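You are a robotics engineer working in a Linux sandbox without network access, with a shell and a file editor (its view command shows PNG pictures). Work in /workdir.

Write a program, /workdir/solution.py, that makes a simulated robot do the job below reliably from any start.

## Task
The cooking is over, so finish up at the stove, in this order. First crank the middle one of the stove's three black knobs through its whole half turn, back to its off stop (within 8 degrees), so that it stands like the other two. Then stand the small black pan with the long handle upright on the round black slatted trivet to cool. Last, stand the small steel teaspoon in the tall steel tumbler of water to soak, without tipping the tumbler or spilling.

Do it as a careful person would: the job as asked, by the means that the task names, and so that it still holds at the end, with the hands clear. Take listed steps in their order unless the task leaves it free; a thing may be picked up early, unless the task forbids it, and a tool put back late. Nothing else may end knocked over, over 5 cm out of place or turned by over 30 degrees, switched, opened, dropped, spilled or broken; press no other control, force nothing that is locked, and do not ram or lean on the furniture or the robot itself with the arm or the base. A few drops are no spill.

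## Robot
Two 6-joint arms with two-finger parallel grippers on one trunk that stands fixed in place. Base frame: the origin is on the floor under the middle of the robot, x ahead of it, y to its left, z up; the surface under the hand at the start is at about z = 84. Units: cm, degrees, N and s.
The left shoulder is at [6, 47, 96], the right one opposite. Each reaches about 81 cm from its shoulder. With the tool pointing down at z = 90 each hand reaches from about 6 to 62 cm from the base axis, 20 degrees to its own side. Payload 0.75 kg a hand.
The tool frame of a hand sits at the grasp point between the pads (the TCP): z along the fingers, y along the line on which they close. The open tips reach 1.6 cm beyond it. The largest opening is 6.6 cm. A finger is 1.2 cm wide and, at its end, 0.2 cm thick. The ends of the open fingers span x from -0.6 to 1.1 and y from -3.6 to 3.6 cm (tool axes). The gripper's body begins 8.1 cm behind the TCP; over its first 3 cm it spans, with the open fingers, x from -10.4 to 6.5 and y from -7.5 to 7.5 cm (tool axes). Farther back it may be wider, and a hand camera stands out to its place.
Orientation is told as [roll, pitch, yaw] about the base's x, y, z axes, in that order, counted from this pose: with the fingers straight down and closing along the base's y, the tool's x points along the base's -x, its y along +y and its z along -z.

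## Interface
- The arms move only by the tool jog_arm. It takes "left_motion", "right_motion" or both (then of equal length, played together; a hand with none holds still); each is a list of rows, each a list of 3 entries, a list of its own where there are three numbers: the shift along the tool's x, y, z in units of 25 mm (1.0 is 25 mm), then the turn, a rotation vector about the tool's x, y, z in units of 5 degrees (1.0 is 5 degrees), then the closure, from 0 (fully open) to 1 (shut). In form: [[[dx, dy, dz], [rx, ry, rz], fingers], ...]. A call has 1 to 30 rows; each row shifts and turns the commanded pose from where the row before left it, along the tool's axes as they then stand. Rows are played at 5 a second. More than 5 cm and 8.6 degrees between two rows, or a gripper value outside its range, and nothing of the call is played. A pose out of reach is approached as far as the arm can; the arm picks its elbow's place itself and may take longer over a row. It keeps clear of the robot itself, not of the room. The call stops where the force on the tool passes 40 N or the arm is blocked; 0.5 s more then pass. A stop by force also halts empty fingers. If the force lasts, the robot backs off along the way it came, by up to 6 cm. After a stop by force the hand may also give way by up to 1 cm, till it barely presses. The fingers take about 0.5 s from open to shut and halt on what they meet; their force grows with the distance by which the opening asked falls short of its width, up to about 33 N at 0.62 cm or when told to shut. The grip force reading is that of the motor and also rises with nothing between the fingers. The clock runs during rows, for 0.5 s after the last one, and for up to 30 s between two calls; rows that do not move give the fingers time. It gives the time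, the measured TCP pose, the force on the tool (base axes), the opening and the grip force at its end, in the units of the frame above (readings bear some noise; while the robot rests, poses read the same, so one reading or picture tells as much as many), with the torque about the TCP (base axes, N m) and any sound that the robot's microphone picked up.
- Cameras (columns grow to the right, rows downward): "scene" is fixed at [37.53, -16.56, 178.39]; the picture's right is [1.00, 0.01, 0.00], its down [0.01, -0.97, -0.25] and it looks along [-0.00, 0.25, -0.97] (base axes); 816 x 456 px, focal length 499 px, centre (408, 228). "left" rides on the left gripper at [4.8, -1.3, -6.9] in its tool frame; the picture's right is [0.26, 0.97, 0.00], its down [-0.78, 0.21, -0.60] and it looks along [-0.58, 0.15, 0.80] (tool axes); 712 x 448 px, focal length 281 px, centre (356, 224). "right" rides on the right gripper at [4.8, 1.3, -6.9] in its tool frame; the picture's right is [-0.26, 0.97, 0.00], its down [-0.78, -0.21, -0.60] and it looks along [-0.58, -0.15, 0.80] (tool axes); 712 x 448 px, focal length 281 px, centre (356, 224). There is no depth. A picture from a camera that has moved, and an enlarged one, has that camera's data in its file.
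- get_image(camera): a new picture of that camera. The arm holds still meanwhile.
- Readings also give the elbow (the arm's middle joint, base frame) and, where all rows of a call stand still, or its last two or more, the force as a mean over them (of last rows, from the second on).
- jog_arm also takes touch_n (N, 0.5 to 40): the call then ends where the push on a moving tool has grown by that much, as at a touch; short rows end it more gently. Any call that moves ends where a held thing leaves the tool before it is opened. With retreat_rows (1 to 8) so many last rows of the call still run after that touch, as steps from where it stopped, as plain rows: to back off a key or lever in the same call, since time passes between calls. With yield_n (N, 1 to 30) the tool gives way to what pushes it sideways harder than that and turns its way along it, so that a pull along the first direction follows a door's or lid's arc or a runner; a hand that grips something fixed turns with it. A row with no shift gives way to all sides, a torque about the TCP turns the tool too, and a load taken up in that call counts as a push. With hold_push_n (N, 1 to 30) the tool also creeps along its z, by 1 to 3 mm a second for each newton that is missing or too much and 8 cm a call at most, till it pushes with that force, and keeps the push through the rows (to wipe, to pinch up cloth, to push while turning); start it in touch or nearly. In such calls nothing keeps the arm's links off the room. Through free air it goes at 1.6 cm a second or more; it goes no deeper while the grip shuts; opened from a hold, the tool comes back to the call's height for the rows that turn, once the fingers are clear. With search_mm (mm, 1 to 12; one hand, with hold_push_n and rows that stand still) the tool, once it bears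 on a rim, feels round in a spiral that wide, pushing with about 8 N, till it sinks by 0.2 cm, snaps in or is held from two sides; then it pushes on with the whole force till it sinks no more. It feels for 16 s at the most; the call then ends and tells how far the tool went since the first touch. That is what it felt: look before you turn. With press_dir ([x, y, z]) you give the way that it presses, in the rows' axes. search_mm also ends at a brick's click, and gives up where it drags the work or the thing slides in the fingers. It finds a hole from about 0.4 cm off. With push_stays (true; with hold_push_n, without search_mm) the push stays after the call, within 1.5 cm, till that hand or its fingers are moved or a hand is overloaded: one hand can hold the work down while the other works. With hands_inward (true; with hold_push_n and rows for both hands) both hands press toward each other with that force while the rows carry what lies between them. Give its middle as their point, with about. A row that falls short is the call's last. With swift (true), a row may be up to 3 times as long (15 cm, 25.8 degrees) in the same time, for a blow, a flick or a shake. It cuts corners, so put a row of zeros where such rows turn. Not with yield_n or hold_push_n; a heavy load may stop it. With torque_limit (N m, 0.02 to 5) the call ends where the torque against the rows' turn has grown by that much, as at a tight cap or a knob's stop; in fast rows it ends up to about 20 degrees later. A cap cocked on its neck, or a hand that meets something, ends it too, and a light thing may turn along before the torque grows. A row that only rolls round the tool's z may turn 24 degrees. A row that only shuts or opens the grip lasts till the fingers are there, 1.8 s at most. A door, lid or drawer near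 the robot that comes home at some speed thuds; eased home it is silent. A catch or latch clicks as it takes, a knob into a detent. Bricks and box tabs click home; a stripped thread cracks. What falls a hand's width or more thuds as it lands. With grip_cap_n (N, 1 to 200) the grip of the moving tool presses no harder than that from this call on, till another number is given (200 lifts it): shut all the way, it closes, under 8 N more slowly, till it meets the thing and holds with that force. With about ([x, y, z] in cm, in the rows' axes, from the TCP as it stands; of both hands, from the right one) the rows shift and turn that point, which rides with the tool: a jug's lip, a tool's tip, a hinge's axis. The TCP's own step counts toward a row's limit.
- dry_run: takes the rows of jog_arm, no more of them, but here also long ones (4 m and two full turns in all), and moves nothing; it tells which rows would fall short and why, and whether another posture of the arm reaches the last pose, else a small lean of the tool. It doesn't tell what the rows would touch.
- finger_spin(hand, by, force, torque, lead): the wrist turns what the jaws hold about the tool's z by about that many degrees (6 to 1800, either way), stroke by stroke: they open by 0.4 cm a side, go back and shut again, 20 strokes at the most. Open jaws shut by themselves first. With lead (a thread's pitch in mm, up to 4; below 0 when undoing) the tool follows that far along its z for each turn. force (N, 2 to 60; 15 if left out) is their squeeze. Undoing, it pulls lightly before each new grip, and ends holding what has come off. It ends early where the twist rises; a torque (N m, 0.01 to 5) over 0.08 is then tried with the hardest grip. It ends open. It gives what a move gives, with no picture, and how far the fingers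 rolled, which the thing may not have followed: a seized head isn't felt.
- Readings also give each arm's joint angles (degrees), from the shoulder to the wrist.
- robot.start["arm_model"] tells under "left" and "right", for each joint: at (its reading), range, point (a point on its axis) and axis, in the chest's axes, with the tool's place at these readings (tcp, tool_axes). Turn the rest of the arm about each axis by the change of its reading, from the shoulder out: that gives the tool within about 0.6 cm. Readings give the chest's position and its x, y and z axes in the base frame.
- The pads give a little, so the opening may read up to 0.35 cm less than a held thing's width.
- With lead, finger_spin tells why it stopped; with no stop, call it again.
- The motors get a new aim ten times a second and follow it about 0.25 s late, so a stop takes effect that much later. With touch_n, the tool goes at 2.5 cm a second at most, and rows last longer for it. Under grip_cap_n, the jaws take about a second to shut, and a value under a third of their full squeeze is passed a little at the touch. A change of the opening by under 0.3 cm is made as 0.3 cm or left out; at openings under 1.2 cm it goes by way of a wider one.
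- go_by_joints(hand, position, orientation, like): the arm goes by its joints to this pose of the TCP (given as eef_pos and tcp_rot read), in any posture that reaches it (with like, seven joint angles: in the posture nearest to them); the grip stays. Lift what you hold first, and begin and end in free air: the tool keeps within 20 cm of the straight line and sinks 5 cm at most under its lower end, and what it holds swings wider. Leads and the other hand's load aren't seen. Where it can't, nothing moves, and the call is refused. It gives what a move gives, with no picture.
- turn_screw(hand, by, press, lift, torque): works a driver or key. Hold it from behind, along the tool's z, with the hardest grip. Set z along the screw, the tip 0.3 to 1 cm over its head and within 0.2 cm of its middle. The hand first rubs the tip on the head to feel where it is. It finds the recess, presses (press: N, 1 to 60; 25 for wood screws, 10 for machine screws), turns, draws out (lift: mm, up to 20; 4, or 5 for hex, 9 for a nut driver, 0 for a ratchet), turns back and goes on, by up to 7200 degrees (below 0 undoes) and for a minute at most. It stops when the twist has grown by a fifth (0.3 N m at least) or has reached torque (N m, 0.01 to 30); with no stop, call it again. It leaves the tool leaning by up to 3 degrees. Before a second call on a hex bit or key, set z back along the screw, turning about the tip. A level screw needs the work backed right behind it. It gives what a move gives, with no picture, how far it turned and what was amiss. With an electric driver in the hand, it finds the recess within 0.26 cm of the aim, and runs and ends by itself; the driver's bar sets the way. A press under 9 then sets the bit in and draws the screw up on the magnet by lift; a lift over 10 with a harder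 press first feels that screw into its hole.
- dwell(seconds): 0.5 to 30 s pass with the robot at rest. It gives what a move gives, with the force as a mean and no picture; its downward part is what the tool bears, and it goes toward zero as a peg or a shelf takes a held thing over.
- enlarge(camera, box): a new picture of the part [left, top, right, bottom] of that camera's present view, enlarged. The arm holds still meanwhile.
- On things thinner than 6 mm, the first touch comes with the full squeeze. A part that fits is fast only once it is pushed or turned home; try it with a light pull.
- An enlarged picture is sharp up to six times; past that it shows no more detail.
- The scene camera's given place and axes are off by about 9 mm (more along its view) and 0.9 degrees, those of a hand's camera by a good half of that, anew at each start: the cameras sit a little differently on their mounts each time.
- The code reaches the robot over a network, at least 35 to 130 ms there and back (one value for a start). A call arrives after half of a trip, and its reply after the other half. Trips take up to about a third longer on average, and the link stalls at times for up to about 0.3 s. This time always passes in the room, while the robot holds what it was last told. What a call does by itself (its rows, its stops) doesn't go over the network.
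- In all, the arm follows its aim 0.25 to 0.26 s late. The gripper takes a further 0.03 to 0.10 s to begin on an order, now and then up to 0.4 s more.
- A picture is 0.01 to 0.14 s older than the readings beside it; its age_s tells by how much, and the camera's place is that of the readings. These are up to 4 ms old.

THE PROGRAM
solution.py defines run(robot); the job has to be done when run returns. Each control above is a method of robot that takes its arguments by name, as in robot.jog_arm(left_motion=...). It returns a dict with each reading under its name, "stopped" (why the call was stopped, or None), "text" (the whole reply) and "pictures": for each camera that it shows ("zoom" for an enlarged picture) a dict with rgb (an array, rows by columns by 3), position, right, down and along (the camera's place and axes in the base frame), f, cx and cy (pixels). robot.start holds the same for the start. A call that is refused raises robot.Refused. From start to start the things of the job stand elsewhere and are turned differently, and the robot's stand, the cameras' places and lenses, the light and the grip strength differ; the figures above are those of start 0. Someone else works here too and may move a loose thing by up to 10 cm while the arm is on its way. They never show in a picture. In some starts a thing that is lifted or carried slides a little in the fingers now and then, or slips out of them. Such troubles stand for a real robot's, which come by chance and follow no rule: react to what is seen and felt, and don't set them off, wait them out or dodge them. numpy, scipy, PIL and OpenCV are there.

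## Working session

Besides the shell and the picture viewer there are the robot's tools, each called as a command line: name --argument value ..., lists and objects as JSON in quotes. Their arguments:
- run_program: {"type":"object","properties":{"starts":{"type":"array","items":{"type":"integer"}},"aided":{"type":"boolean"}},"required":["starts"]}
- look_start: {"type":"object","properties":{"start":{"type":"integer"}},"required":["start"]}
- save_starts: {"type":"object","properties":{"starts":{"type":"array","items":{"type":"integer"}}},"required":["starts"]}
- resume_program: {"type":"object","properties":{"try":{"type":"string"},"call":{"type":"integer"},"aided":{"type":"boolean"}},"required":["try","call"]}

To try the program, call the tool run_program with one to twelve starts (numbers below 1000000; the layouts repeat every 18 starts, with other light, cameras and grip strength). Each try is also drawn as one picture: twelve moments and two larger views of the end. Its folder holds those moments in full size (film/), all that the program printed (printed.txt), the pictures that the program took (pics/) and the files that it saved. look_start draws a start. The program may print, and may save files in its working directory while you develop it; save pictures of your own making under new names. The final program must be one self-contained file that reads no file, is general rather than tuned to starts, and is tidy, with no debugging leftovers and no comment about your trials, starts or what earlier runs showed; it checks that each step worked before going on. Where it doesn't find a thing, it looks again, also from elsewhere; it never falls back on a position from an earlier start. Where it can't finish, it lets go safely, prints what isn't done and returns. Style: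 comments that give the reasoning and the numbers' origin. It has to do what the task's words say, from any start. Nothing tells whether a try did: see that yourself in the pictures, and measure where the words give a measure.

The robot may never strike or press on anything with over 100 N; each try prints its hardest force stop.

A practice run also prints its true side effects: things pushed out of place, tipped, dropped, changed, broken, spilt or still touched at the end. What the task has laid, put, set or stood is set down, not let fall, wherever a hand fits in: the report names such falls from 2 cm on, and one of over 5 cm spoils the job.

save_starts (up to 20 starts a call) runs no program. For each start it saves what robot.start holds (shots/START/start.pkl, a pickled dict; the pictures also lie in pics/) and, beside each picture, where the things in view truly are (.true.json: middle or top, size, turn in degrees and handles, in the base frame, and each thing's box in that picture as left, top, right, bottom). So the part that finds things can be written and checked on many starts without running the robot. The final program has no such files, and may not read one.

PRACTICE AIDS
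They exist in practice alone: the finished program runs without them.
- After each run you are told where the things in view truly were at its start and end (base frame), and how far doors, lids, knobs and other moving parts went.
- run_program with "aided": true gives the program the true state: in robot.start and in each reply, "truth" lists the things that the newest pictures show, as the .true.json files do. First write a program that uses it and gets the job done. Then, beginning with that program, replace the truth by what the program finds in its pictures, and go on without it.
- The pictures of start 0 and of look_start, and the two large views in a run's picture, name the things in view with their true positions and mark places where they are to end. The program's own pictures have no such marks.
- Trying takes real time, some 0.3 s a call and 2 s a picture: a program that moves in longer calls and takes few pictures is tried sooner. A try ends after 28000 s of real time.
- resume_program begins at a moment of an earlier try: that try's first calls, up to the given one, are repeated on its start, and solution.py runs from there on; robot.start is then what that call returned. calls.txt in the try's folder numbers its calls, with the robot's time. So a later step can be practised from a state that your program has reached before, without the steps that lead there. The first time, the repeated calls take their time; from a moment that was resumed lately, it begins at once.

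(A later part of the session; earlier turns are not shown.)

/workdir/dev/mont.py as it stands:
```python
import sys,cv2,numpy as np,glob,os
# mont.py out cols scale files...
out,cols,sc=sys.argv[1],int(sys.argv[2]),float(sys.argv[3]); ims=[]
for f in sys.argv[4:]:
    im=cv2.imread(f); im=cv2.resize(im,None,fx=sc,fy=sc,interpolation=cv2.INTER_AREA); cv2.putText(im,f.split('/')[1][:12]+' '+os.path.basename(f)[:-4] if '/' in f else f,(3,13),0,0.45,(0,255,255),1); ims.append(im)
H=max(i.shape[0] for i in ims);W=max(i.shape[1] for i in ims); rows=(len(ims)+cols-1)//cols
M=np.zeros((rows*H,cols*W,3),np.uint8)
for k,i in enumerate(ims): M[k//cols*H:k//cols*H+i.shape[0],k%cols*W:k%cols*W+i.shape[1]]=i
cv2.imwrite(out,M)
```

run_program --starts '[26,31,2,4,33,44,49,62,67,80]' --aided true

```text
start 26: the program ran to its end; ended at 11 s after 11 calls; force stops 0; side effects: none; picture: runs/027_start26/film.png
truly, at the start (base frame, cm): middle gas knob middle [72.7, 12.4, 88.9], turned to 180.0 degrees (shut 0.0, open 180.0); small black tempering pan middle [42.0, -1.7, 87.3], turned -90.0 degrees; trivet top [38.0, 28.0, 85.8], turned -90.0 degrees; teaspoon middle [55.0, -5.0, 84.7], turned -90.0 degrees; steel tumbler middle [44.0, -17.0, 89.2], turned -90.0 degrees; trivet middle [38.0, 28.0, 84.9], turned -90.0 degrees; lighter plunger middle [60.1, -3.6, 85.0], slid to -0.0 (shut 0.0, open 1.4); steel gas lighter middle [68.0, -5.5, 84.9], turned 166.0 degrees; kitchen scale middle [40.0, -42.0, 84.9], turned -86.0 degrees; left gas knob middle [72.7, 23.3, 88.9], turned to -0.0 degrees (shut 0.0, open 180.0); pot tongs handle middle [66.0, 40.9, 85.3], turned to -6.0 degrees (shut -6.0, open 35.0); right gas knob middle [72.7, 1.2, 88.9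], turned to -0.0 degrees (shut 0.0, open 180.0); steel pot tongs middle [63.6, 42.2, 85.6], turned 151.0 degrees; kitchen scale tare button middle [31.8, -48.1, 85.9], slid to -0.0 (shut 0.0, open 0.2); tall steel besan tin lid middle [65.0, -40.0, 96.5], turned -90.0 degrees
truly, at the end (base frame, cm): middle gas knob middle [72.7, 12.4, 88.9], turned to 180.0 degrees (shut 0.0, open 180.0); small black tempering pan middle [42.0, -1.7, 87.3], turned -90.0 degrees; trivet top [38.0, 28.0, 85.8], turned -90.0 degrees; teaspoon middle [55.0, -5.0, 84.7], turned -90.0 degrees; tumbler top [44.0, -17.0, 84.4], turned -90.0 degrees; trivet middle [38.0, 28.0, 84.9], turned -90.0 degrees; steel tumbler middle [44.0, -17.0, 89.2], turned -90.0 degrees; kitchen scale tare button middle [31.8, -48.1, 85.9], slid to -0.0 (shut 0.0, open 0.2); kitchen scale middle [40.0, -42.0, 84.9], turned -86.0 degrees
truly, parts that move: middle gas knob turns from 0 (shut) to 180 (open) degrees: 180 at the start, 180 to 180 on the way, 180 at the end; lighter plunger slides from 0 (shut) to 14 (open) mm: -0 at the start, -0 to -0 on the way, -0 at the end; left gas knob turns from 0 (shut) to 180 (open) degrees: -0 at the start, -0 to -0 on the way, -0 at the end; pot tongs handle turns from -6 (shut) to 35 (open) degrees: -6 at the start, -6 to -6 on the way, -6 at the end; right gas knob turns from 0 (shut) to 180 (open) degrees: -0 at the start, -0 to -0 on the way, -0 at the end; kitchen scale tare button slides from 0 (shut) to 2 (open) mm: -0 at the start, -0 to -0 on the way, -0 at the end

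start 31: the program ran to its end; ended at 11 s after 11 calls; force stops 0; side effects: none; picture: runs/027_start31/film.png
truly, at the start (base frame, cm): middle gas knob middle [72.7, 17.4, 88.9], turned to 180.0 degrees (shut 0.0, open 180.0); small black tempering pan middle [42.0, 3.3, 87.3], turned -90.0 degrees; trivet top [38.0, 33.0, 85.8], turned -90.0 degrees; teaspoon middle [55.0, 0.0, 84.7], turned -90.0 degrees; steel tumbler middle [44.0, -12.0, 89.2], turned -90.0 degrees; trivet middle [38.0, 33.0, 84.9], turned -90.0 degrees; pot tongs handle middle [66.0, 45.9, 85.3], turned to -6.0 degrees (shut -6.0, open 35.0); steel pot tongs middle [63.6, 47.2, 85.6], turned 151.0 degrees; lighter plunger middle [60.1, 1.4, 85.0], slid to -0.0 (shut 0.0, open 1.4); kitchen scale middle [40.0, -37.0, 84.9], turned -86.0 degrees; left gas knob middle [72.7, 28.3, 88.9], turned to -0.0 degrees (shut 0.0, open 180.0); steel gas lighter middle [68.0, -0.5, 84.9], turned 166.0 degrees; kitchen scale tare button middle [31.8, -43.1, 85.9], slid to -0.0 (shut 0.0, open 0.2); tall steel besan tin lid middle [65.0, -35.0, 96.5], turned -90.0 degrees; wooden spoon middle [83.3, 37.2, 102.8], turned -116.0 degrees; steel almond bowl middle [56.5, 68.5, 86.0], turned -90.0 degrees
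truly, at the end (base frame, cm): middle gas knob middle [72.7, 17.4, 88.9], turned to 180.0 degrees (shut 0.0, open 180.0); small black tempering pan middle [42.0, 3.3, 87.3], turned -90.0 degrees; trivet top [38.0, 33.0, 85.8], turned -90.0 degrees; teaspoon middle [55.0, 0.0, 84.7], turned -90.0 degrees; tumbler top [44.0, -12.0, 84.4], turned -90.0 degrees; trivet middle [38.0, 33.0, 84.9], turned -90.0 degrees; steel tumbler middle [44.0, -12.0, 89.2], turned -90.0 degrees; kitchen scale tare button middle [31.8, -43.1, 85.9], slid to -0.0 (shut 0.0, open 0.2); kitchen scale middle [40.0, -37.0, 84.9], turned -86.0 degrees
truly, parts that move: middle gas knob turns from 0 (shut) to 180 (open) degrees: 180 at the start, 180 to 180 on the way, 180 at the end; pot tongs handle turns from -6 (shut) to 35 (open) degrees: -6 at the start, -6 to -6 on the way, -6 at the end; lighter plunger slides from 0 (shut) to 14 (open) mm: -0 at the start, -0 to -0 on the way, -0 at the end; left gas knob turns from 0 (shut) to 180 (open) degrees: -0 at the start, -0 to -0 on the way, -0 at the end; kitchen scale tare button slides from 0 (shut) to 2 (open) mm: -0 at the start, -0 to -0 on the way, -0 at the end; right gas knob turns from 0 (shut) to 180 (open) degrees: -0 at the start, -0 to -0 on the way, -0 at the end

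start 2: the program ran to its end; ended at 11 s after 11 calls; force stops 0; side effects: none; picture: runs/027_start2/film.png
truly, at the start (base frame, cm): middle gas knob middle [72.7, 17.4, 88.9], turned to 180.0 degrees (shut 0.0, open 180.0); small black tempering pan middle [42.0, 3.2, 87.3], turned -90.0 degrees; trivet top [38.0, 33.0, 85.8], turned -90.0 degrees; teaspoon middle [55.0, 0.0, 84.7], turned -90.0 degrees; trivet middle [38.0, 33.0, 84.9], turned -90.0 degrees; steel tumbler middle [44.0, -12.0, 89.2], turned -90.0 degrees; lighter plunger middle [60.1, 1.4, 85.0], slid to -0.0 (shut 0.0, open 1.4); kitchen scale middle [40.0, -37.0, 84.9], turned -86.0 degrees; left gas knob middle [72.7, 28.3, 88.9], turned to -0.0 degrees (shut 0.0, open 180.0); kitchen scale tare button middle [31.8, -43.1, 85.9], slid to -0.0 (shut 0.0, open 0.2); steel gas lighter middle [68.0, -0.5, 84.9], turned 166.0 degrees; right gas knob middle [72.7, 6.2, 88.9], turned to -0.0 degrees (shut 0.0, open 180.0); pot tongs handle middle [66.0, 45.9, 85.3], turned to -6.0 degrees (shut -6.0, open 35.0); steel pot tongs middle [63.6, 47.2, 85.6], turned 151.0 degrees
truly, at the end (base frame, cm): middle gas knob middle [72.7, 17.4, 88.9], turned to 180.0 degrees (shut 0.0, open 180.0); small black tempering pan middle [42.0, 3.2, 87.3], turned -90.0 degrees; trivet top [38.0, 33.0, 85.8], turned -90.0 degrees; teaspoon middle [55.0, 0.0, 84.7], turned -90.0 degrees; tumbler top [44.0, -12.0, 84.4], turned -90.0 degrees; trivet middle [38.0, 33.0, 84.9], turned -90.0 degrees; steel tumbler middle [44.0, -12.0, 89.2], turned -90.0 degrees; kitchen scale tare button middle [31.8, -43.1, 85.9], slid to -0.0 (shut 0.0, open 0.2); kitchen scale middle [40.0, -37.0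, 84.9], turned -86.0 degrees
truly, parts that move: middle gas knob turns from 0 (shut) to 180 (open) degrees: 180 at the start, 180 to 180 on the way, 180 at the end; lighter plunger slides from 0 (shut) to 14 (open) mm: -0 at the start, -0 to -0 on the way, -0 at the end; left gas knob turns from 0 (shut) to 180 (open) degrees: -0 at the start, -0 to -0 on the way, -0 at the end; kitchen scale tare button slides from 0 (shut) to 2 (open) mm: -0 at the start, -0 to -0 on the way, -0 at the end; right gas knob turns from 0 (shut) to 180 (open) degrees: -0 at the start, -0 to -0 on the way, -0 at the end; pot tongs handle turns from -6 (shut) to 35 (open) degrees: -6 at the start, -6 to -6 on the way, -6 at the end

start 4: the program ran to its end; ended at 11 s after 11 calls; force stops 0; side effects: none; picture: runs/027_start4/film.png
truly, at the start (base frame, cm): middle gas knob middle [72.7, 12.4, 88.9], turned to 180.0 degrees (shut 0.0, open 180.0); small black tempering pan middle [42.0, -1.7, 87.3], turned -90.0 degrees; trivet top [38.0, 28.0, 85.8], turned -90.0 degrees; teaspoon middle [55.0, -5.0, 84.7], turned -90.0 degrees; tumbler top [44.0, -17.0, 84.4], turned -90.0 degrees; steel tumbler middle [44.0, -17.0, 89.2], turned -90.0 degrees; trivet middle [38.0, 28.0, 84.9], turned -90.0 degrees; lighter plunger middle [60.1, -3.6, 85.0], slid to -0.0 (shut 0.0, open 1.4); kitchen scale middle [40.0, -42.0, 84.9], turned -86.0 degrees; steel gas lighter middle [68.0, -5.5, 84.9], turned 166.0 degrees
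truly, at the end (base frame, cm): middle gas knob middle [72.7, 12.4, 88.9], turned to 180.0 degrees (shut 0.0, open 180.0); small black tempering pan middle [42.0, -1.7, 87.3], turned -90.0 degrees; trivet top [38.0, 28.0, 85.8], turned -90.0 degrees; teaspoon middle [55.0, -5.0, 84.7], turned -90.0 degrees; tumbler top [44.0, -17.0, 84.4], turned -90.0 degrees; trivet middle [38.0, 28.0, 84.9], turned -90.0 degrees; steel tumbler middle [44.0, -17.0, 89.2], turned -90.0 degrees; kitchen scale tare button middle [31.8, -48.1, 85.9], slid to -0.0 (shut 0.0, open 0.2); kitchen scale middle [40.0, -42.0, 84.9], turned -86.0 degrees
truly, parts that move: middle gas knob turns from 0 (shut) to 180 (open) degrees: 180 at the start, 180 to 180 on the way, 180 at the end; lighter plunger slides from 0 (shut) to 14 (open) mm: -0 at the start, -0 to -0 on the way, -0 at the end; kitchen scale tare button slides from 0 (shut) to 2 (open) mm: -0 at the start, -0 to -0 on the way, -0 at the end

start 33: the program ran to its end; ended at 11 s after 11 calls; force stops 0; side effects: none; picture: runs/027_start33/film.png
truly, at the start (base frame, cm): middle gas knob middle [72.7, 12.4, 88.9], turned to 180.0 degrees (shut 0.0, open 180.0); small black tempering pan middle [42.0, -1.8, 87.3], turned -90.0 degrees; trivet top [38.0, 28.0, 85.8], turned -90.0 degrees; teaspoon middle [55.0, -5.0, 84.7], turned -90.0 degrees; tumbler top [44.0, -17.0, 84.4], turned -90.0 degrees; steel tumbler middle [44.0, -17.0, 89.2], turned -90.0 degrees; trivet middle [38.0, 28.0, 84.9], turned -90.0 degrees; lighter plunger middle [60.1, -3.6, 85.0], slid to -0.0 (shut 0.0, open 1.4); kitchen scale middle [40.0, -42.0, 84.9], turned -86.0 degrees; kitchen scale tare button middle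 [31.8, -48.1, 85.9], slid to -0.0 (shut 0.0, open 0.2)
truly, at the end (base frame, cm): middle gas knob middle [72.7, 12.4, 88.9], turned to 180.0 degrees (shut 0.0, open 180.0); small black tempering pan middle [42.0, -1.8, 87.3], turned -90.0 degrees; trivet top [38.0, 28.0, 85.8], turned -90.0 degrees; teaspoon middle [55.0, -5.0, 84.7], turned -90.0 degrees; tumbler top [44.0, -17.0, 84.4], turned -90.0 degrees; trivet middle [38.0, 28.0, 84.9], turned -90.0 degrees; steel tumbler middle [44.0, -17.0, 89.2], turned -90.0 degrees; kitchen scale tare button middle [31.8, -48.1, 85.9], slid to -0.0 (shut 0.0, open 0.2); kitchen scale middle [40.0, -42.0, 84.9], turned -86.0 degrees
truly, parts that move: middle gas knob turns from 0 (shut) to 180 (open) degrees: 180 at the start, 180 to 180 on the way, 180 at the end; lighter plunger slides from 0 (shut) to 14 (open) mm: -0 at the start, -0 to -0 on the way, -0 at the end; kitchen scale tare button slides from 0 (shut) to 2 (open) mm: -0 at the start, -0 to -0 on the way, -0 at the end

start 44: the program ran to its end; ended at 11 s after 11 calls; force stops 0; side effects: none; picture: runs/027_start44/film.png
truly, at the start (base frame, cm): middle gas knob middle [72.7, 12.4, 88.9], turned to 180.0 degrees (shut 0.0, open 180.0); small black tempering pan middle [42.0, -1.7, 87.3], turned -90.0 degrees; trivet top [38.0, 28.0, 85.8], turned -90.0 degrees; teaspoon middle [55.0, -5.0, 84.7], turned -90.0 degrees; tumbler top [44.0, -17.0, 84.4], turned -90.0 degrees; steel tumbler middle [44.0, -17.0, 89.2], turned -90.0 degrees; trivet middle [38.0, 28.0, 84.9], turned -90.0 degrees; lighter plunger middle [60.1, -3.6, 85.0], slid to -0.0 (shut 0.0, open 1.4); kitchen scale middle [40.0, -42.0, 84.9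], turned -86.0 degrees; steel gas lighter middle [68.0, -5.5, 84.9], turned 166.0 degrees; kitchen scale tare button middle [31.8, -48.1, 85.9], slid to -0.0 (shut 0.0, open 0.2); tall steel besan tin lid middle [65.0, -40.0, 96.5], turned -90.0 degrees; right gas knob middle [72.7, 1.2, 88.9], turned to -0.0 degrees (shut 0.0, open 180.0); tall steel besan tin middle [65.0, -40.0, 90.5], turned -90.0 degrees
truly, at the end (base frame, cm): middle gas knob middle [72.7, 12.4, 88.9], turned to 180.0 degrees (shut 0.0, open 180.0); small black tempering pan middle [42.0, -1.7, 87.3], turned -90.0 degrees; trivet top [38.0, 28.0, 85.8], turned -90.0 degrees; teaspoon middle [55.0, -5.0, 84.7], turned -90.0 degrees; tumbler top [44.0, -17.0, 84.4], turned -90.0 degrees; trivet middle [38.0, 28.0, 84.9], turned -90.0 degrees; steel tumbler middle [44.0, -17.0, 89.2], turned -90.0 degrees; kitchen scale tare button middle [31.8, -48.1, 85.9], slid to -0.0 (shut 0.0, open 0.2); kitchen scale middle [40.0, -42.0, 84.9], turned -86.0 degrees
truly, parts that move: middle gas knob turns from 0 (shut) to 180 (open) degrees: 180 at the start, 180 to 180 on the way, 180 at the end; lighter plunger slides from 0 (shut) to 14 (open) mm: -0 at the start, -0 to -0 on the way, -0 at the end; kitchen scale tare button slides from 0 (shut) to 2 (open) mm: -0 at the start, -0 to -0 on the way, -0 at the end; right gas knob turns from 0 (shut) to 180 (open) degrees: -0 at the start, -0 to -0 on the way, -0 at the end

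start 49: the program ran to its end; ended at 11 s after 11 calls; force stops 0; side effects: none; picture: runs/027_start49/film.png
truly, at the start (base frame, cm): middle gas knob middle [72.7, 17.4, 88.9], turned to 180.0 degrees (shut 0.0, open 180.0); small black tempering pan middle [42.0, 3.2, 87.3], turned -90.0 degrees; trivet top [38.0, 33.0, 85.8], turned -90.0 degrees; teaspoon middle [55.0, 0.0, 84.7], turned -90.0 degrees; tumbler top [44.0, -12.0, 84.4], turned -90.0 degrees; steel tumbler middle [44.0, -12.0, 89.2], turned -90.0 degrees; lighter plunger middle [60.1, 1.4, 85.0], slid to -0.0 (shut 0.0, open 1.4); trivet middle [38.0, 33.0, 84.9], turned -90.0 degrees; steel gas lighter middle [68.0, -0.5, 84.9], turned 166.0 degrees; kitchen scale middle [40.0, -37.0, 84.9], turned -86.0 degrees; right gas knob middle [72.7, 6.2, 88.9], turned to -0.0 degrees (shut 0.0, open 180.0); kitchen scale tare button middle [31.8, -43.1, 85.9], slid to -0.0 (shut 0.0, open 0.2); tall steel besan tin lid middle [65.0, -35.0, 96.5], turned -90.0 degrees; tall steel besan tin middle [65.0, -35.0, 90.5], turned -90.0 degrees
truly, at the end (base frame, cm): middle gas knob middle [72.7, 17.4, 88.9], turned to 180.0 degrees (shut 0.0, open 180.0); small black tempering pan middle [42.0, 3.2, 87.3], turned -90.0 degrees; trivet top [38.0, 33.0, 85.8], turned -90.0 degrees; teaspoon middle [55.0, 0.0, 84.7], turned -90.0 degrees; tumbler top [44.0, -12.0, 84.4], turned -90.0 degrees; trivet middle [38.0, 33.0, 84.9], turned -90.0 degrees; steel tumbler middle [44.0, -12.0, 89.2], turned -90.0 degrees; kitchen scale tare button middle [31.8, -43.1, 85.9], slid to -0.0 (shut 0.0, open 0.2); kitchen scale middle [40.0, -37.0, 84.9], turned -86.0 degrees
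truly, parts that move: middle gas knob turns from 0 (shut) to 180 (open) degrees: 180 at the start, 180 to 180 on the way, 180 at the end; lighter plunger slides from 0 (shut) to 14 (open) mm: -0 at the start, -0 to -0 on the way, -0 at the end; right gas knob turns from 0 (shut) to 180 (open) degrees: -0 at the start, -0 to -0 on the way, -0 at the end; kitchen scale tare button slides from 0 (shut) to 2 (open) mm: -0 at the start, -0 to -0 on the way, -0 at the end

start 62: the program ran to its end; ended at 11 s after 11 calls; force stops 0; side effects: none; picture: runs/027_start62/film.png
truly, at the start (base frame, cm): middle gas knob middle [72.7, 12.4, 88.9], turned to 180.0 degrees (shut 0.0, open 180.0); small black tempering pan middle [42.0, -1.8, 87.3], turned -90.0 degrees; trivet top [38.0, 28.0, 85.8], turned -90.0 degrees; teaspoon middle [55.0, -5.0, 84.7], turned -90.0 degrees; trivet middle [38.0, 28.0, 84.9], turned -90.0 degrees; steel tumbler middle [44.0, -17.0, 89.2], turned -90.0 degrees; top drawer middle [48.8, 33.5, 72.3], slid to 0.0 (shut 0.0, open 47.5); pot tongs handle middle [66.0, 40.9, 85.3], turned to -6.0 degrees (shut -6.0, open 35.0); steel pot tongs middle [63.6, 42.2, 85.6], turned 151.0 degrees; left gas knob middle [72.7, 23.3, 88.9], turned to -0.0 degrees (shut 0.0, open 180.0); lighter plunger middle [60.1, -3.6, 85.0], slid to -0.0 (shut 0.0, open 1.4); steel almond bowl middle [56.5, 63.5, 86.0], turned -90.0 degrees; right gas knob middle [72.7, 1.2, 88.9], turned to -0.0 degrees (shut 0.0, open 180.0); kitchen scale middle [40.0, -42.0, 84.9], turned -86.0 degrees; second drawer middle [48.8, 33.5, 59.2], slid to 0.0 (shut 0.0, open 47.5); steel gas lighter middle [68.0, -5.5, 84.9], turned 166.0 degrees
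truly, at the end (base frame, cm): middle gas knob middle [72.7, 12.4, 88.9], turned to 180.0 degrees (shut 0.0, open 180.0); small black tempering pan middle [42.0, -1.8, 87.3], turned -90.0 degrees; trivet top [38.0, 28.0, 85.8], turned -90.0 degrees; teaspoon middle [55.0, -5.0, 84.7], turned -90.0 degrees; tumbler top [44.0, -17.0, 84.4], turned -90.0 degrees; trivet middle [38.0, 28.0, 84.9], turned -90.0 degrees; steel tumbler middle [44.0, -17.0, 89.2], turned -90.0 degrees; kitchen scale tare button middle [31.8, -48.1, 85.9], slid to -0.0 (shut 0.0, open 0.2); kitchen scale middle [40.0, -42.0, 84.9], turned -86.0 degrees
truly, parts that move: middle gas knob turns from 0 (shut) to 180 (open) degrees: 180 at the start, 180 to 180 on the way, 180 at the end; top drawer slides from 0 (shut) to 475 (open) mm: 0 at the start, 0 to 0 on the way, 0 at the end; pot tongs handle turns from -6 (shut) to 35 (open) degrees: -6 at the start, -6 to -6 on the way, -6 at the end; left gas knob turns from 0 (shut) to 180 (open) degrees: -0 at the start, -0 to -0 on the way, -0 at the end; lighter plunger slides from 0 (shut) to 14 (open) mm: -0 at the start, -0 to -0 on the way, -0 at the end; right gas knob turns from 0 (shut) to 180 (open) degrees: -0 at the start, -0 to -0 on the way, -0 at the end; second drawer slides from 0 (shut) to 475 (open) mm: 0 at the start, 0 to 0 on the way, 0 at the end; kitchen scale tare button slides from 0 (shut) to 2 (open) mm: -0 at the start, -0 to -0 on the way, -0 at the end

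start 67: the program ran to its end; ended at 12 s after 11 calls; force stops 0; side effects: none; picture: runs/027_start67/film.png
truly, at the start (base frame, cm): middle gas knob middle [72.7, 17.4, 88.9], turned to 180.0 degrees (shut 0.0, open 180.0); small black tempering pan middle [42.0, 3.2, 87.3], turned -90.0 degrees; trivet top [38.0, 33.0, 85.8], turned -90.0 degrees; teaspoon middle [55.0, 0.0, 84.7], turned -90.0 degrees; steel tumbler middle [44.0, -12.0, 89.2], turned -90.0 degrees; trivet middle [38.0, 33.0, 84.9], turned -90.0 degrees; lighter plunger middle [60.1, 1.4, 85.0], slid to -0.0 (shut 0.0, open 1.4); steel gas lighter middle [68.0, -0.5, 84.9], turned 166.0 degrees; kitchen scale middle [40.0, -37.0, 84.9], turned -86.0 degrees; left gas knob middle [72.7, 28.3, 88.9], turned to -0.0 degrees (shut 0.0, open 180.0); pot tongs handle middle [66.0, 45.9, 85.3], turned to -6.0 degrees (shut -6.0, open 35.0); steel pot tongs middle [63.6, 47.2, 85.6], turned 151.0 degrees; right gas knob middle [72.7, 6.2, 88.9], turned to -0.0 degrees (shut 0.0, open 180.0); kitchen scale tare button middle [31.8, -43.1, 85.9], slid to -0.0 (shut 0.0, open 0.2); tall steel besan tin lid middle [65.0, -35.0, 96.5], turned -90.0 degrees; tall steel besan tin middle [65.0, -35.0, 90.5], turned -90.0 degrees
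truly, at the end (base frame, cm): middle gas knob middle [72.7, 17.4, 88.9], turned to 180.0 degrees (shut 0.0, open 180.0); small black tempering pan middle [42.0, 3.2, 87.3], turned -90.0 degrees; trivet top [38.0, 33.0, 85.8], turned -90.0 degrees; teaspoon middle [55.0, 0.0, 84.7], turned -90.0 degrees; tumbler top [44.0, -12.0, 84.4], turned -90.0 degrees; trivet middle [38.0, 33.0, 84.9], turned -90.0 degrees; steel tumbler middle [44.0, -12.0, 89.2], turned -90.0 degrees; kitchen scale tare button middle [31.8, -43.1, 85.9], slid to -0.0 (shut 0.0, open 0.2); kitchen scale middle [40.0, -37.0, 84.9], turned -86.0 degrees
truly, parts that move: middle gas knob turns from 0 (shut) to 180 (open) degrees: 180 at the start, 180 to 180 on the way, 180 at the end; lighter plunger slides from 0 (shut) to 14 (open) mm: -0 at the start, -0 to -0 on the way, -0 at the end; left gas knob turns from 0 (shut) to 180 (open) degrees: -0 at the start, -0 to -0 on the way, -0 at the end; pot tongs handle turns from -6 (shut) to 35 (open) degrees: -6 at the start, -6 to -6 on the way, -6 at the end; right gas knob turns from 0 (shut) to 180 (open) degrees: -0 at the start, -0 to -0 on the way, -0 at the end; kitchen scale tare button slides from 0 (shut) to 2 (open) mm: -0 at the start, -0 to -0 on the way, -0 at the end

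start 80: the program ran to its end; ended at 11 s after 11 calls; force stops 0; side effects: none; picture: runs/027_start80/film.png
truly, at the start (base frame, cm): middle gas knob middle [72.7, 12.4, 88.9], turned to 180.0 degrees (shut 0.0, open 180.0); small black tempering pan middle [42.0, -1.8, 87.3], turned -90.0 degrees; trivet top [38.0, 28.0, 85.8], turned -90.0 degrees; teaspoon middle [55.0, -5.0, 84.7], turned -90.0 degrees; tumbler top [44.0, -17.0, 84.4], turned -90.0 degrees; steel tumbler middle [44.0, -17.0, 89.2], turned -90.0 degrees; trivet middle [38.0, 28.0, 84.9], turned -90.0 degrees; lighter plunger middle [60.1, -3.6, 85.0], slid to -0.0 (shut 0.0, open 1.4); kitchen scale middle [40.0, -42.0, 84.9], turned -86.0 degrees
truly, at the end (base frame, cm): middle gas knob middle [72.7, 12.4, 88.9], turned to 180.0 degrees (shut 0.0, open 180.0); small black tempering pan middle [42.0, -1.8, 87.3], turned -90.0 degrees; trivet top [38.0, 28.0, 85.8], turned -90.0 degrees; teaspoon middle [55.0, -5.0, 84.7], turned -90.0 degrees; tumbler top [44.0, -17.0, 84.4], turned -90.0 degrees; trivet middle [38.0, 28.0, 84.9], turned -90.0 degrees; steel tumbler middle [44.0, -17.0, 89.2], turned -90.0 degrees; kitchen scale tare button middle [31.8, -48.1, 85.9], slid to -0.0 (shut 0.0, open 0.2); kitchen scale middle [40.0, -42.0, 84.9], turned -86.0 degrees
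truly, parts that move: middle gas knob turns from 0 (shut) to 180 (open) degrees: 180 at the start, 180 to 180 on the way, 180 at the end; lighter plunger slides from 0 (shut) to 14 (open) mm: -0 at the start, -0 to -0 on the way, -0 at the end; kitchen scale tare button slides from 0 (shut) to 2 (open) mm: -0 at the start, -0 to -0 on the way, -0 at the end
```

```bash
cd /workdir && cp tmp/solution_026.py solution.py; for r in runs/027_*; do echo $r $(grep ^cand $r/log.txt | awk '{print $2,$3,$6,$7" |"}'); done
```

```text
runs/027_start2 [56.37 3.44 0.65 0.81 | [60.53 50.01 0.54 0.50 | [52.46 -36.53 0.52 0.52 | [52.15 -33.18 0.47 0.47 |
runs/027_start26 [54.28 -1.73 0.61 0.81 | [54.22 47.25 0.53 0.54 | [50.68 -41.20 0.50 0.55 | [58.09 45.22 0.48 0.50 |
runs/027_start31 [54.68 3.54 0.65 0.75 | [55.17 51.13 0.62 0.61 | [59.91 48.83 0.47 0.52 | [26.01 35.36 0.45 0.44 |
runs/027_start33 [54.82 -2.80 0.80 0.77 | [60.91 -9.43 0.49 0.46 | [66.67 -6.06 0.48 0.44 | [57.91 42.28 0.47 0.48 |
runs/027_start4 [55.61 0.72 0.73 0.81 | [62.23 47.13 0.51 0.53 | [64.94 44.58 0.50 0.46 | [24.48 17.53 0.50 0.53 |
runs/027_start44 [54.18 0.63 0.91 0.94 | [55.00 48.92 0.52 0.53 | [66.15 -2.86 0.51 0.52 | [60.59 -6.14 0.46 0.45 |
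runs/027_start49 [54.23 2.56 0.86 0.86 | [54.79 50.08 0.56 0.58 | [59.58 47.79 0.53 0.55 | [62.69 45.51 0.48 0.50 |
runs/027_start62 [55.29 -0.05 0.85 0.87 | [56.68 49.69 0.59 0.63 | [73.06 40.56 0.55 0.54 | [64.92 45.00 0.53 0.56 |
runs/027_start67 [54.71 4.86 0.82 0.82 | [40.07 -26.24 0.54 0.53 | [43.38 -26.06 0.52 0.50 | [66.55 1.06 0.50 0.49 |
runs/027_start80 [53.52 -3.30 0.89 0.94 | [57.86 42.86 0.49 0.53 | [62.22 39.74 0.46 0.47 | [59.79 -10.18 0.45 0.45 |
```

```bash
cd /workdir && ls runs/026_start26/pics/*_right.png runs/026_start26/pics/1[12]*_left.png; python3 dev/mont.py tmp/m26.png 2 1 runs/026_start26/pics/121_left.png $(ls runs/026_start26/pics/*_right.png | sed -n '3p')
```

```text
runs/026_start26/pics/000_right.png
runs/026_start26/pics/121_left.png
runs/026_start26/pics/135_right.png
runs/026_start26/pics/138_right.png
runs/026_start26/pics/144_right.png
runs/026_start26/pics/177_right.png
```

View /workdir/tmp/m26.png

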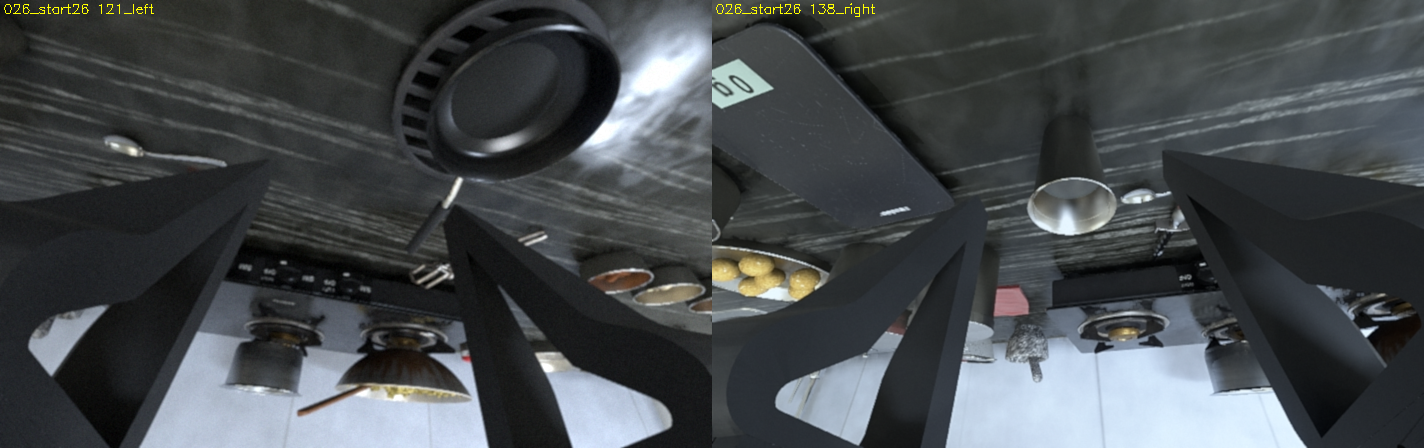

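```bash
cd /workdir && grep -n "find(\|candidates(" src/*.py && cat src/i_pan.py && cat src/d_arm.py
```

```text
src/f_things.py:65:def candidates(view, outline, azimuths, count):
src/f_things.py:119:def find(view, outline, least, azimuths=(0,), last=None):
src/f_things.py:123:    found = [settle(view, outline, guess, (0.3, 0.3, 0), turns) for guess in candidates(view, outline, azimuths, 8)
src/g_kitchen.py:119:        pan = None if self.pan else find(view, PAN, 0.5)
src/g_kitchen.py:121:        self.trivet = self.trivet or find(self.without_things(copy.deepcopy(view)), TRIVET, 0.3)
src/g_kitchen.py:127:        self.tumbler = self.tumbler or find(self.without_things(view), TUMBLER, 0.52)
src/g_kitchen.py:130:        self.spoon = self.spoon or find(self.without_things(view), SPOON, 0.63 if backdrop is None else 0.38,
src/i_pan.py:113:        trivet = find(view, TRIVET, 0.42)
# ----------------------------------------------------------------------------- step 2: the pan

PAN_GRIP = np.array([-5.9, 0, 3.0])
PAN_LEAN = 14  # of its wall, outward
PAN_CARRY = 3.4  # over the counter: clear of the trivet, and no hard fall should it slip
PAN_OFFSET = 1.8  # the handle draws the pan's weight this far from the bowl's middle


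def rim_pose(pan, flip):
    """The hand astride the pan's wall, opposite the handle. Taken by that round handle, the
    heavy pan would swivel between the narrow pads."""
    return pan.at(PAN_GRIP), pan.axes @ pointing(0, 90 - PAN_LEAN, 90 * flip)


def towed(pan, tumbler):
    """The pan drawn back along its handle till that has room beside the tumbler. The pads turn
    the pan by some degrees as they shut, which swings the handle's end by centimetres."""
    tow = np.clip(2.2 - distance_to_tumbler(handle_points(pan), tumbler), 0, 2.5)
    return Thing(pan.at(-tow * X), pan.axes)


def pan_way(pan, trivet, azimuth):
    """The pan's poses on the way to above the trivet. It turns late, when its handle is free."""
    start, end = (np.array([*place[:2], COUNTER + PAN_CARRY])
                  for place in (pan.place, trivet.place - PAN_OFFSET * heading(azimuth)))
    turn = wrapped(azimuth - pan.azimuth)
    count = int(max(level_distance(start, end) / 1.3, abs(turn) / 3.5)) + 1
    return [Thing(start + (end - start) * part, rotation((pan.azimuth + turn * part ** 2) * UP))
            for part in np.linspace(0, 1, count + 1)[1:]]


def plan_pan(kitchen):
    """The arm, its way round, and the handle's last azimuth: at best to the back, out of the way."""
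    pan, tumbler, plans = kitchen.pan, kitchen.tumbler, []
    for azimuth in range(-180, 180, 20):
        way = pan_way(towed(pan, tumbler), kitchen.trivet, azimuth)
        gap = min(distance_to_tumbler(np.vstack([handle_points(pose), pose.drum(PAN_RADIUS, 4)]), tumbler) for pose in way)
        for arm, flip in itertools.product(kitchen.arms.values(), (1, -1)):
            hands = [rim_pose(pose, flip) for pose in [pan] + way[::-3]]
            room = min(distance_to_tumbler(hand_points(*hand), tumbler) for hand in hands)
            danger = 3 * max(arm.strain(*hand) for hand in hands) + max(0, 1.5 - gap) + max(0, 3 - room)
            outside = flip == SIDES[arm.side]  # the camera then has the pan's wall before its floor
            plans.append((danger + outside + abs(azimuth) / 120, danger, arm, flip, azimuth))
    _, danger, *plan = min(plans, key=lambda plan: plan[0])
    log("pan plan", danger, plan[0].side, plan[1:])
    if danger > 3:
        raise Trouble("the pan cannot be reached and carried safely")
    return plan


def see_pan(kitchen, arm):
    """Find the standing pan from close by. By the trivet it may lie with one side on its edge."""
    pan, view = kitchen.pan, kitchen.look(arm)
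    loose = level_distance(pan.place, kitchen.trivet.place) < TRIVET_RADIUS + PAN_RADIUS - 1
    seen = settle(view, PAN, pan, (0.6, 0.6, 0.7 * loose), (5 * loose, 5 * loose, 0), PAN_HEIGHT * UP)
    log("see pan", seen.fit, seen.place - pan.place, loose, tru(arm.reply, "pan"))
    if seen.fit < 0.42 or level_distance(seen.place, pan.place) > 2:
        raise Trouble("the pan is no longer where it was seen")
    kitchen.pan = seen


def see_held_pan(kitchen, load):
    """Measure how the pan has sagged and swung about the pads. Its floor shows best now."""
    arm = load.arm
    kitchen.pan = load.now()
    view = kitchen.look(arm)
    near, far = (settle(view, PAN[2:], load.unslipped(), (0, 0, 0), turns, PAN_GRIP) for turns in ((0, 1.5, 1.5), (0, 5, 4)))
    seen = far if far.fit > near.fit + 0.1 else near
    turn = rotation_vector(load.unslipped().axes.T @ seen.axes)
    log("held pan", arm.reading["t"], seen.fit, seen.place, turn, "tilt", np.degrees(np.arccos(seen.axes[2, 2])), seen.azimuth, "gap", arm.gap, tru(arm.reply, "pan"))
    if arm.gap < 0.1 or seen.fit < 0.35 or np.abs(turn).max() > 16:
        raise Trouble("the pan has slipped in the fingers")
    kitchen.pan = seen
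    load.update(seen)


def take_pan(kitchen, arm, flip):
    kitchen.travel(kitchen.ready(arm), *rim_pose(kitchen.pan, flip))
    arm.set_gap(OPENING)
    for back in (9, 3.8):  # the last look is from just over the rim, since someone may move the pan
        place, axes = rim_pose(kitchen.pan, flip)
        arm.move(place - back * axes[:, 2], axes)
        see_pan(kitchen, arm)
    place, axes = rim_pose(kitchen.pan, flip)
    arm.set_gap(3)
    arm.move(place - 3.4 * axes[:, 2], axes, within=0.25, step=1)
    arm.move(place, axes, step=0.7, tries=1, free=False)
    pan = towed(kitchen.pan, kitchen.tumbler)
    arm.move(pan.at(PAN_GRIP - 1.2 * X * (pan.place != kitchen.pan.place).any()), step=0.4, tries=1, free=False)  # the inner finger tows
    arm.move(pan.at(PAN_GRIP), step=0.4, tries=1, free=False)
    arm.set_gap(0, grip_cap_n=200)
    kitchen.pan = pan
    seen = settle(kitchen.look(arm), PAN[2:], pan, (0.3, 0, 0), (0, 0, 5), PAN_GRIP)
    log("gripped", arm.gap, seen.fit, seen.place - pan.place, seen.azimuth, tru(arm.reply, "pan"), tru(arm.reply, "tumbler"))
    return Load(arm, seen if seen.fit > 0.35 else pan)


def carry_pan(kitchen, load, azimuth):
    """Bring the held pan level over the trivet, wherever that is by now."""
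    arm, pan = load.arm, load.now()
    if not 0.1 < arm.gap < 1:
        raise Trouble("the fingers did not get the pan's wall")
    for height in (pan.place[2] + 1.2, COUNTER + PAN_CARRY):  # on the first centimetre the arm learns the weight
        arm.move(*load.hand_for(Thing([*pan.place[:2], height], rotation(pan.azimuth * UP))), within=0.35, step=0.6)
        see_held_pan(kitchen, load)
    for _ in range(3):
        way = pan_way(load.now(), kitchen.trivet, azimuth)
        for first in range(0, len(way), 9):
            arm.follow([load.hand_for(pose) for pose in way[first:first + 9]])
            see_held_pan(kitchen, load)
        view = scene_view(kitchen.robot)
        view.hide(kitchen.pan.drum(PAN_RADIUS + 0.3, PAN_HEIGHT))
        trivet = find(view, TRIVET, 0.42)
        log("trivet at hover", trivet and (trivet.place - kitchen.trivet.place, trivet.fit))
        if not trivet or level_distance(trivet.place, kitchen.trivet.place) < 1:
            return
        kitchen.trivet = trivet


def let_pan_go(kitchen, load, unloaded):
    """Lower the pan onto whatever is under it, open, and draw the fingers out along its wall."""
    arm, pan = load.arm, load.now()
    floor = COUNTER + TRIVET_HEIGHT * (level_distance(pan.place, kitchen.trivet.place) < TRIVET_RADIUS + 4)
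    if arm.gap > 0.1:
        place, axes = load.hand_for(Thing([*pan.place[:2], floor], rotation(pan.azimuth * UP)))
        arm.move(place, axes, step=0.4, tries=1, free=False)
        arm.sag = unloaded  # hands the weight over
        arm.move(place - 0.15 * UP, axes, step=0.4, tries=1, free=False)
        log("set down", arm.pose()[0] - place, tru(arm.reading, "pan"))
    arm.sag = unloaded
    arm.set_gap(2.2)
    place, axes = arm.pose()
    log("opened", tru(arm.reading, "pan"), tru(arm.reading, "trivet"))
    arm.move(place - 5 * axes[:, 2], step=1, tries=1)


def pan_on_trivet(kitchen):
    """Whether the pan's floor (4.3 cm in radius) and its middle (5.9 cm toward the handle) are well within the trivet."""
    pan, trivet = kitchen.pan, kitchen.trivet
    return level_distance(pan.place, trivet.place) < 4.2 and level_distance(pan.at(5.9 * X), trivet.place) < 5.5


def stand_pan_on_trivet(kitchen):
    kitchen.need("tumbler")
    arm, flip, azimuth = plan_pan(kitchen)
    load = take_pan(kitchen, arm, flip)
    unloaded = arm.sag
    try:
        carry_pan(kitchen, load, azimuth)
    finally:
        let_pan_go(kitchen, load, unloaded)


# ------------------------------------------------------------------------------------- an arm

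OPENING = 6.6  # the largest gap between the fingers
TIP = 1.6      # how far the fingertips reach beyond the TCP


def finger_hulls(gap):
    """Corner points (tool axes) round each finger as its camera sees it, with a margin."""
    corners = np.array([[0.65, -0.1, 1.75], [0.65, 0.35, 1.75], [-0.65, -0.1, 1.75], [1.5, 2.0, -2.2],
                        [2.4, 0.5, -3.8], [2.4, 2.3, -3.8], [2.5, 0.5, -5.0], [2.5, 3.2, -5.0],
                        [-3.5, 0.5, -6.9], [-3.5, 3.2, -6.9]]) + Y * gap / 2
    return corners, corners * [1, -1, 1]


def finger_edges(gap):
    """The straight edges (tool axes) that outline the fingertips, each with a point inside."""
    edges = np.array([[[0.51, 0.15, TIP], [1.12, 1.42, TIP - 3]],     # the ridge of the back
                      [[-0.51, 0.0, TIP], [-2.19, 0.46, TIP - 5]],    # the far edge of the pad
                      [[-0.51, 0.0, TIP], [0.51, 0.0, TIP]]]) + Y * gap / 2
    inside = np.array([0.3, 0.2 + gap / 2, 0.0])
    return [(edge * mirror, inside * mirror) for mirror in ([1, 1, 1], [1, -1, 1]) for edge in edges]


class Arm:
    """Moves one hand to poses in the plan's frame, making up for friction and false readings."""

    def __init__(self, robot, side):
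        self.robot, self.side = robot, side
        self.take(robot.start)
        place, axes = self.read
        camera = View(robot.start["pictures"][side])
        self.given_seat = axes.T @ (camera.place - place), axes.T @ camera.axes  # the camera in tool axes
        self.seat = None  # the same as measured
        self.closure = 0.0
        self.sag = np.zeros(6)  # what the joints miss beyond their lags: under a load, or after a stop
        self.command = self.command_for(joints_for(side, *self.read))
        # The true pose is the read one shifted, tilted (base axes) and rolled about the fingers.
        self.shift, self.tilt, self.roll = np.zeros(3), np.eye(3), np.eye(3)
        self.last_fix = None  # the pose at which these were last measured

    def take(self, reply):
        self.reading = reply
        turn = Rotation.from_euler("xyz", reply[self.side + "_tcp_rot"], degrees=True)
        self.read = np.array(reply[self.side + "_eef_pos"], float), turn.as_matrix() @ DOWN
        self.gap = reply[self.side + "_finger_gap"]

    def pose(self):
        place, axes = self.read
        return place + self.shift, self.tilt @ axes @ self.roll

    def joints(self, place, axes):
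        """The joint readings at which the hand truly has this pose."""
        return joints_for(self.side, place - self.shift, self.tilt.T @ axes @ self.roll.T)

    def pose_at(self, joints):
        place, axes = pose_for(self.side, joints)
        return place + self.shift, self.tilt @ axes @ self.roll

    def strain(self, place, axes):
        return strain(self.side, place - self.shift, self.tilt.T @ axes @ self.roll.T)

    def command_for(self, joints, sense=0):
        """The pose to command for these joint angles; sense is 1 for a joint on the rise, -1 for
        one that falls, and 0 for one that is to stay."""
        falling, rising = lags(self.side, joints) + self.sag
        return pose_for(self.side, joints + (rising + falling) / 2 + sense * (rising - falling) / 2)

    def play(self, commands, **options):
        """Send the tool through these commanded poses; False if the robot stopped on the way."""
        rows = []
        for place, axes in commands:
            start, now = self.command
            turn = rotation_vector(now.T @ axes)
            count = int(max(np.linalg.norm(place - start) / 4.8, np.linalg.norm(turn) / 8.3)) + 1  # a row's limits
            for _ in range(count):
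                rows.append([(now.T @ (place - start) / count / 2.5).tolist(), (turn / count / 5).tolist(), self.closure])
                now = now @ rotation(turn / count)
            self.command = place, axes
        for first in range(0, len(rows), 30):
            self.take(self.robot.jog_arm(**{self.side + "_motion": rows[first:first + 30]}, **options))
            if self.reading["stopped"]:
                log(self.side, "STOP", self.reading["stopped"], self.reading[self.side + "_ft_force"])
                self.command = self.command_for(joints_for(self.side, *self.read))  # the robot now holds it there
                return False
        return True

    def follow(self, path, free=True, **options):
        """Go through the poses of path, each joint commanded ahead by its lag.

        A joint sticks as long as its command lies between its two lags, so the command leads it
        on the side to which it moves and returns to the middle at the end, where nothing creeps.
        Where the way was free, what a joint still misses is made up for in later moves.
        """
        now, sense, commands = joints_for(self.side, *self.read), np.zeros(6), []
        for pose in path:
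            aim = self.joints(*pose)
            moves = np.abs(aim - now) > 0.07
            sense, now = np.where(moves, np.sign(aim - now), sense), np.where(moves, aim, now)
            commands.append(self.command_for(now, sense))
        if not self.play(commands + commands[-1:] * 2 + [self.command_for(now)], **options):
            return False
        if free:
            missing = np.clip(now - joints_for(self.side, *self.read), -2, 2)
            self.sag = np.clip(self.sag + 0.6 * np.abs(sense) * missing, -5, 5)
        return True

    def line_to(self, place, axes, step):
        start, now = self.pose()
        turn = rotation_vector(now.T @ axes)
        count = int(max(np.linalg.norm(place - start) / step, np.linalg.norm(turn) / min(7, 4 * step))) + 1
        return [(start + (place - start) * k / count, now @ rotation(turn * k / count)) for k in range(1, count + 1)]

    def move(self, place, axes=None, within=0.5, step=2.0, tries=4, **options):
        """Go straight to a pose, step cm a row, and correct till it is within so many cm."""
        axes = self.pose()[1] if axes is None else axes
        for _ in range(tries):
            arrived = self.follow(self.line_to(place, axes, step), **options)
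            miss = np.linalg.norm(self.pose()[0] - place)
            log(self.side, " move", place, "miss", self.pose()[0] - place, rotation_vector(axes.T @ self.pose()[1]), "sag", self.sag, "F", self.reading[self.side + "_ft_force"])
            if not arrived or miss < within:
                return arrived
        return True

    def swing(self, place, axes):
        """Go by the joints, through free air; this also unwinds the wrist."""
        joints = self.joints(place, axes)
        self.sag = np.zeros(6)
        command = self.command_for(joints)
        try:
            self.take(self.robot.go_by_joints(
                hand=self.side, position=command[0].tolist(), like=np.insert(joints, 2, 0).tolist(),
                orientation=Rotation.from_matrix(command[1] @ DOWN).as_euler("xyz", degrees=True).tolist()))
        except self.robot.Refused:
            log(self.side, "REFUSED swing", place)
            self.move(place, axes, within=2)
            return
        self.command = self.command_for(joints_for(self.side, *self.read)) if self.reading["stopped"] else command
        log(self.side, "swing", self.reading["t"], place, self.pose()[0] - place, self.reading["stopped"], self.reading[self.side + "_joint angles"])

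    def set_gap(self, gap, **options):
        self.closure = float(np.clip(1 - gap / OPENING, 0, 1))
        return self.play([self.command] * 2, **options)

    def picture(self):
        """The hand camera's view, placed by the best known pose, with the fingers left out."""
        self.reply = self.robot.get_image(camera=self.side)
        view = View(self.reply["pictures"][self.side])
        read_axes = Rotation.from_matrix(view.axes @ self.given_seat[1].T).as_matrix()
        self.read = view.place - read_axes @ self.given_seat[0], read_axes  # a picture comes without readings
        (place, axes), seat = self.pose(), self.seat or self.given_seat
        view.place, view.axes = place + axes @ seat[0], axes @ seat[1]
        for hull in finger_hulls(self.gap):
            view.hide(place + hull @ axes.T)
        view.clear = cv2.erode(view.clear, np.ones((9, 9)))
        return view

    def find_fingers(self):
        """Measure how the camera sits from the outline of the dark, open fingers before a bright
        wall. Its given place may be over 1 cm off, which is more than a grip forgives."""
        view = View(self.robot.get_image(camera=self.side)["pictures"][self.side])
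        view.place, view.axes = self.given_seat
        points, outward = [], []
        for edge, inside in finger_edges(self.gap):
            first, last = view.pixels(edge)
            normal = unit([last[1] - first[1], first[0] - last[0]])
            count = 3 + int(4 * np.linalg.norm(edge[1] - edge[0]))
            points += list(np.linspace(edge[0], edge[1], count + 2)[1:-1])
            outward += [normal * np.sign(normal @ (first - view.pixels(inside)))] * count
        points, outward = np.array(points), np.array(outward)

        def outline(errors):  # each error is a shift and a turn of the camera, in tool axes
            return view.pixels(view.place + (points - view.place - errors[..., None, :3]) @ rotation(errors[..., 3:]))

        def contrast(pixels, width):  # in plain brightness, where no facet's edge rivals the outline
            grey = blur(view.rgb.mean(2) / np.percentile(view.rgb, 75), width / 1.5)
            return pick(grey, pixels + width * outward) - pick(grey, pixels - width * outward)

        error = climb(lambda errors, index: contrast(outline(errors), max(3, 14 * 0.85 ** index)).mean(1)
                      - 0.002 * np.square(errors[:, 3:]).sum(1), np.zeros(6), [0.7] * 6, 2000, 16)
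        for reach in (9, 4):  # then each point finds its edge, and the error is fitted to those
            across = outline(error) + np.arange(-reach, reach, 0.25)[:, None, None] * outward
            steps = contrast(across, 1.2)
            edges = across[steps.argmax(0), np.arange(len(points))]
            fit = least_squares(lambda e: np.r_[np.sum((outline(e) - edges) * outward, 1), 1.2 * e[3:]], error, loss="soft_l1")
            error = fit.x
        log(self.side, "fingers", error, np.mean((np.abs(fit.fun[:-3]) < 1.5) & (steps.max(0) > 0.1)), np.median(np.abs(fit.fun)))
        if np.mean((np.abs(fit.fun[:-3]) < 1.5) & (steps.max(0) > 0.1)) > 0.85:
            self.seat = view.place + error[:3], rotation(error[3:]) @ view.axes

    def look(self, plan, hulls=()):
        """Take a picture and learn the true pose from the grain in it; hulls cover raised things."""
        view, (place, axes) = self.picture(), self.pose()
        clear = view.clear.copy()
        for hull in hulls:
            view.hide(hull)
        cm, degrees = 1.6, 3.2  # the scene camera's and the readings' errors together
        fix = None
        if self.last_fix is not None:  # the errors change slowly with the posture
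            way = np.linalg.norm(place - self.last_fix[0]) + np.linalg.norm(rotation_vector(axes.T @ self.last_fix[1])) / 4
            fix = plan.register(view, place, min(0.25 + way / 100, 0.7), min(0.6 + way / 35, 2.0))
        fix = fix or plan.register(view, place, cm, degrees)
        view.clear, view.fixed = clear, fix is not None
        if fix:
            place, axes = place + fix[0], fix[1] @ axes
            read_place, read_axes = self.read
            self.shift, self.last_fix = place - read_place, (place, axes)
            self.roll = rotation(rotation_vector(read_axes.T @ axes) * UP)
            self.tilt = axes @ self.roll.T @ read_axes.T
        log(self.side, "look", self.reading["t"], "fix", fix and (fix[0], rotation_vector(fix[1])), "shift", self.shift, "tilt", rotation_vector(self.tilt), "roll", rotation_vector(self.roll)[2], getattr(plan, "quality", None), "gap", self.gap)
        return view
```

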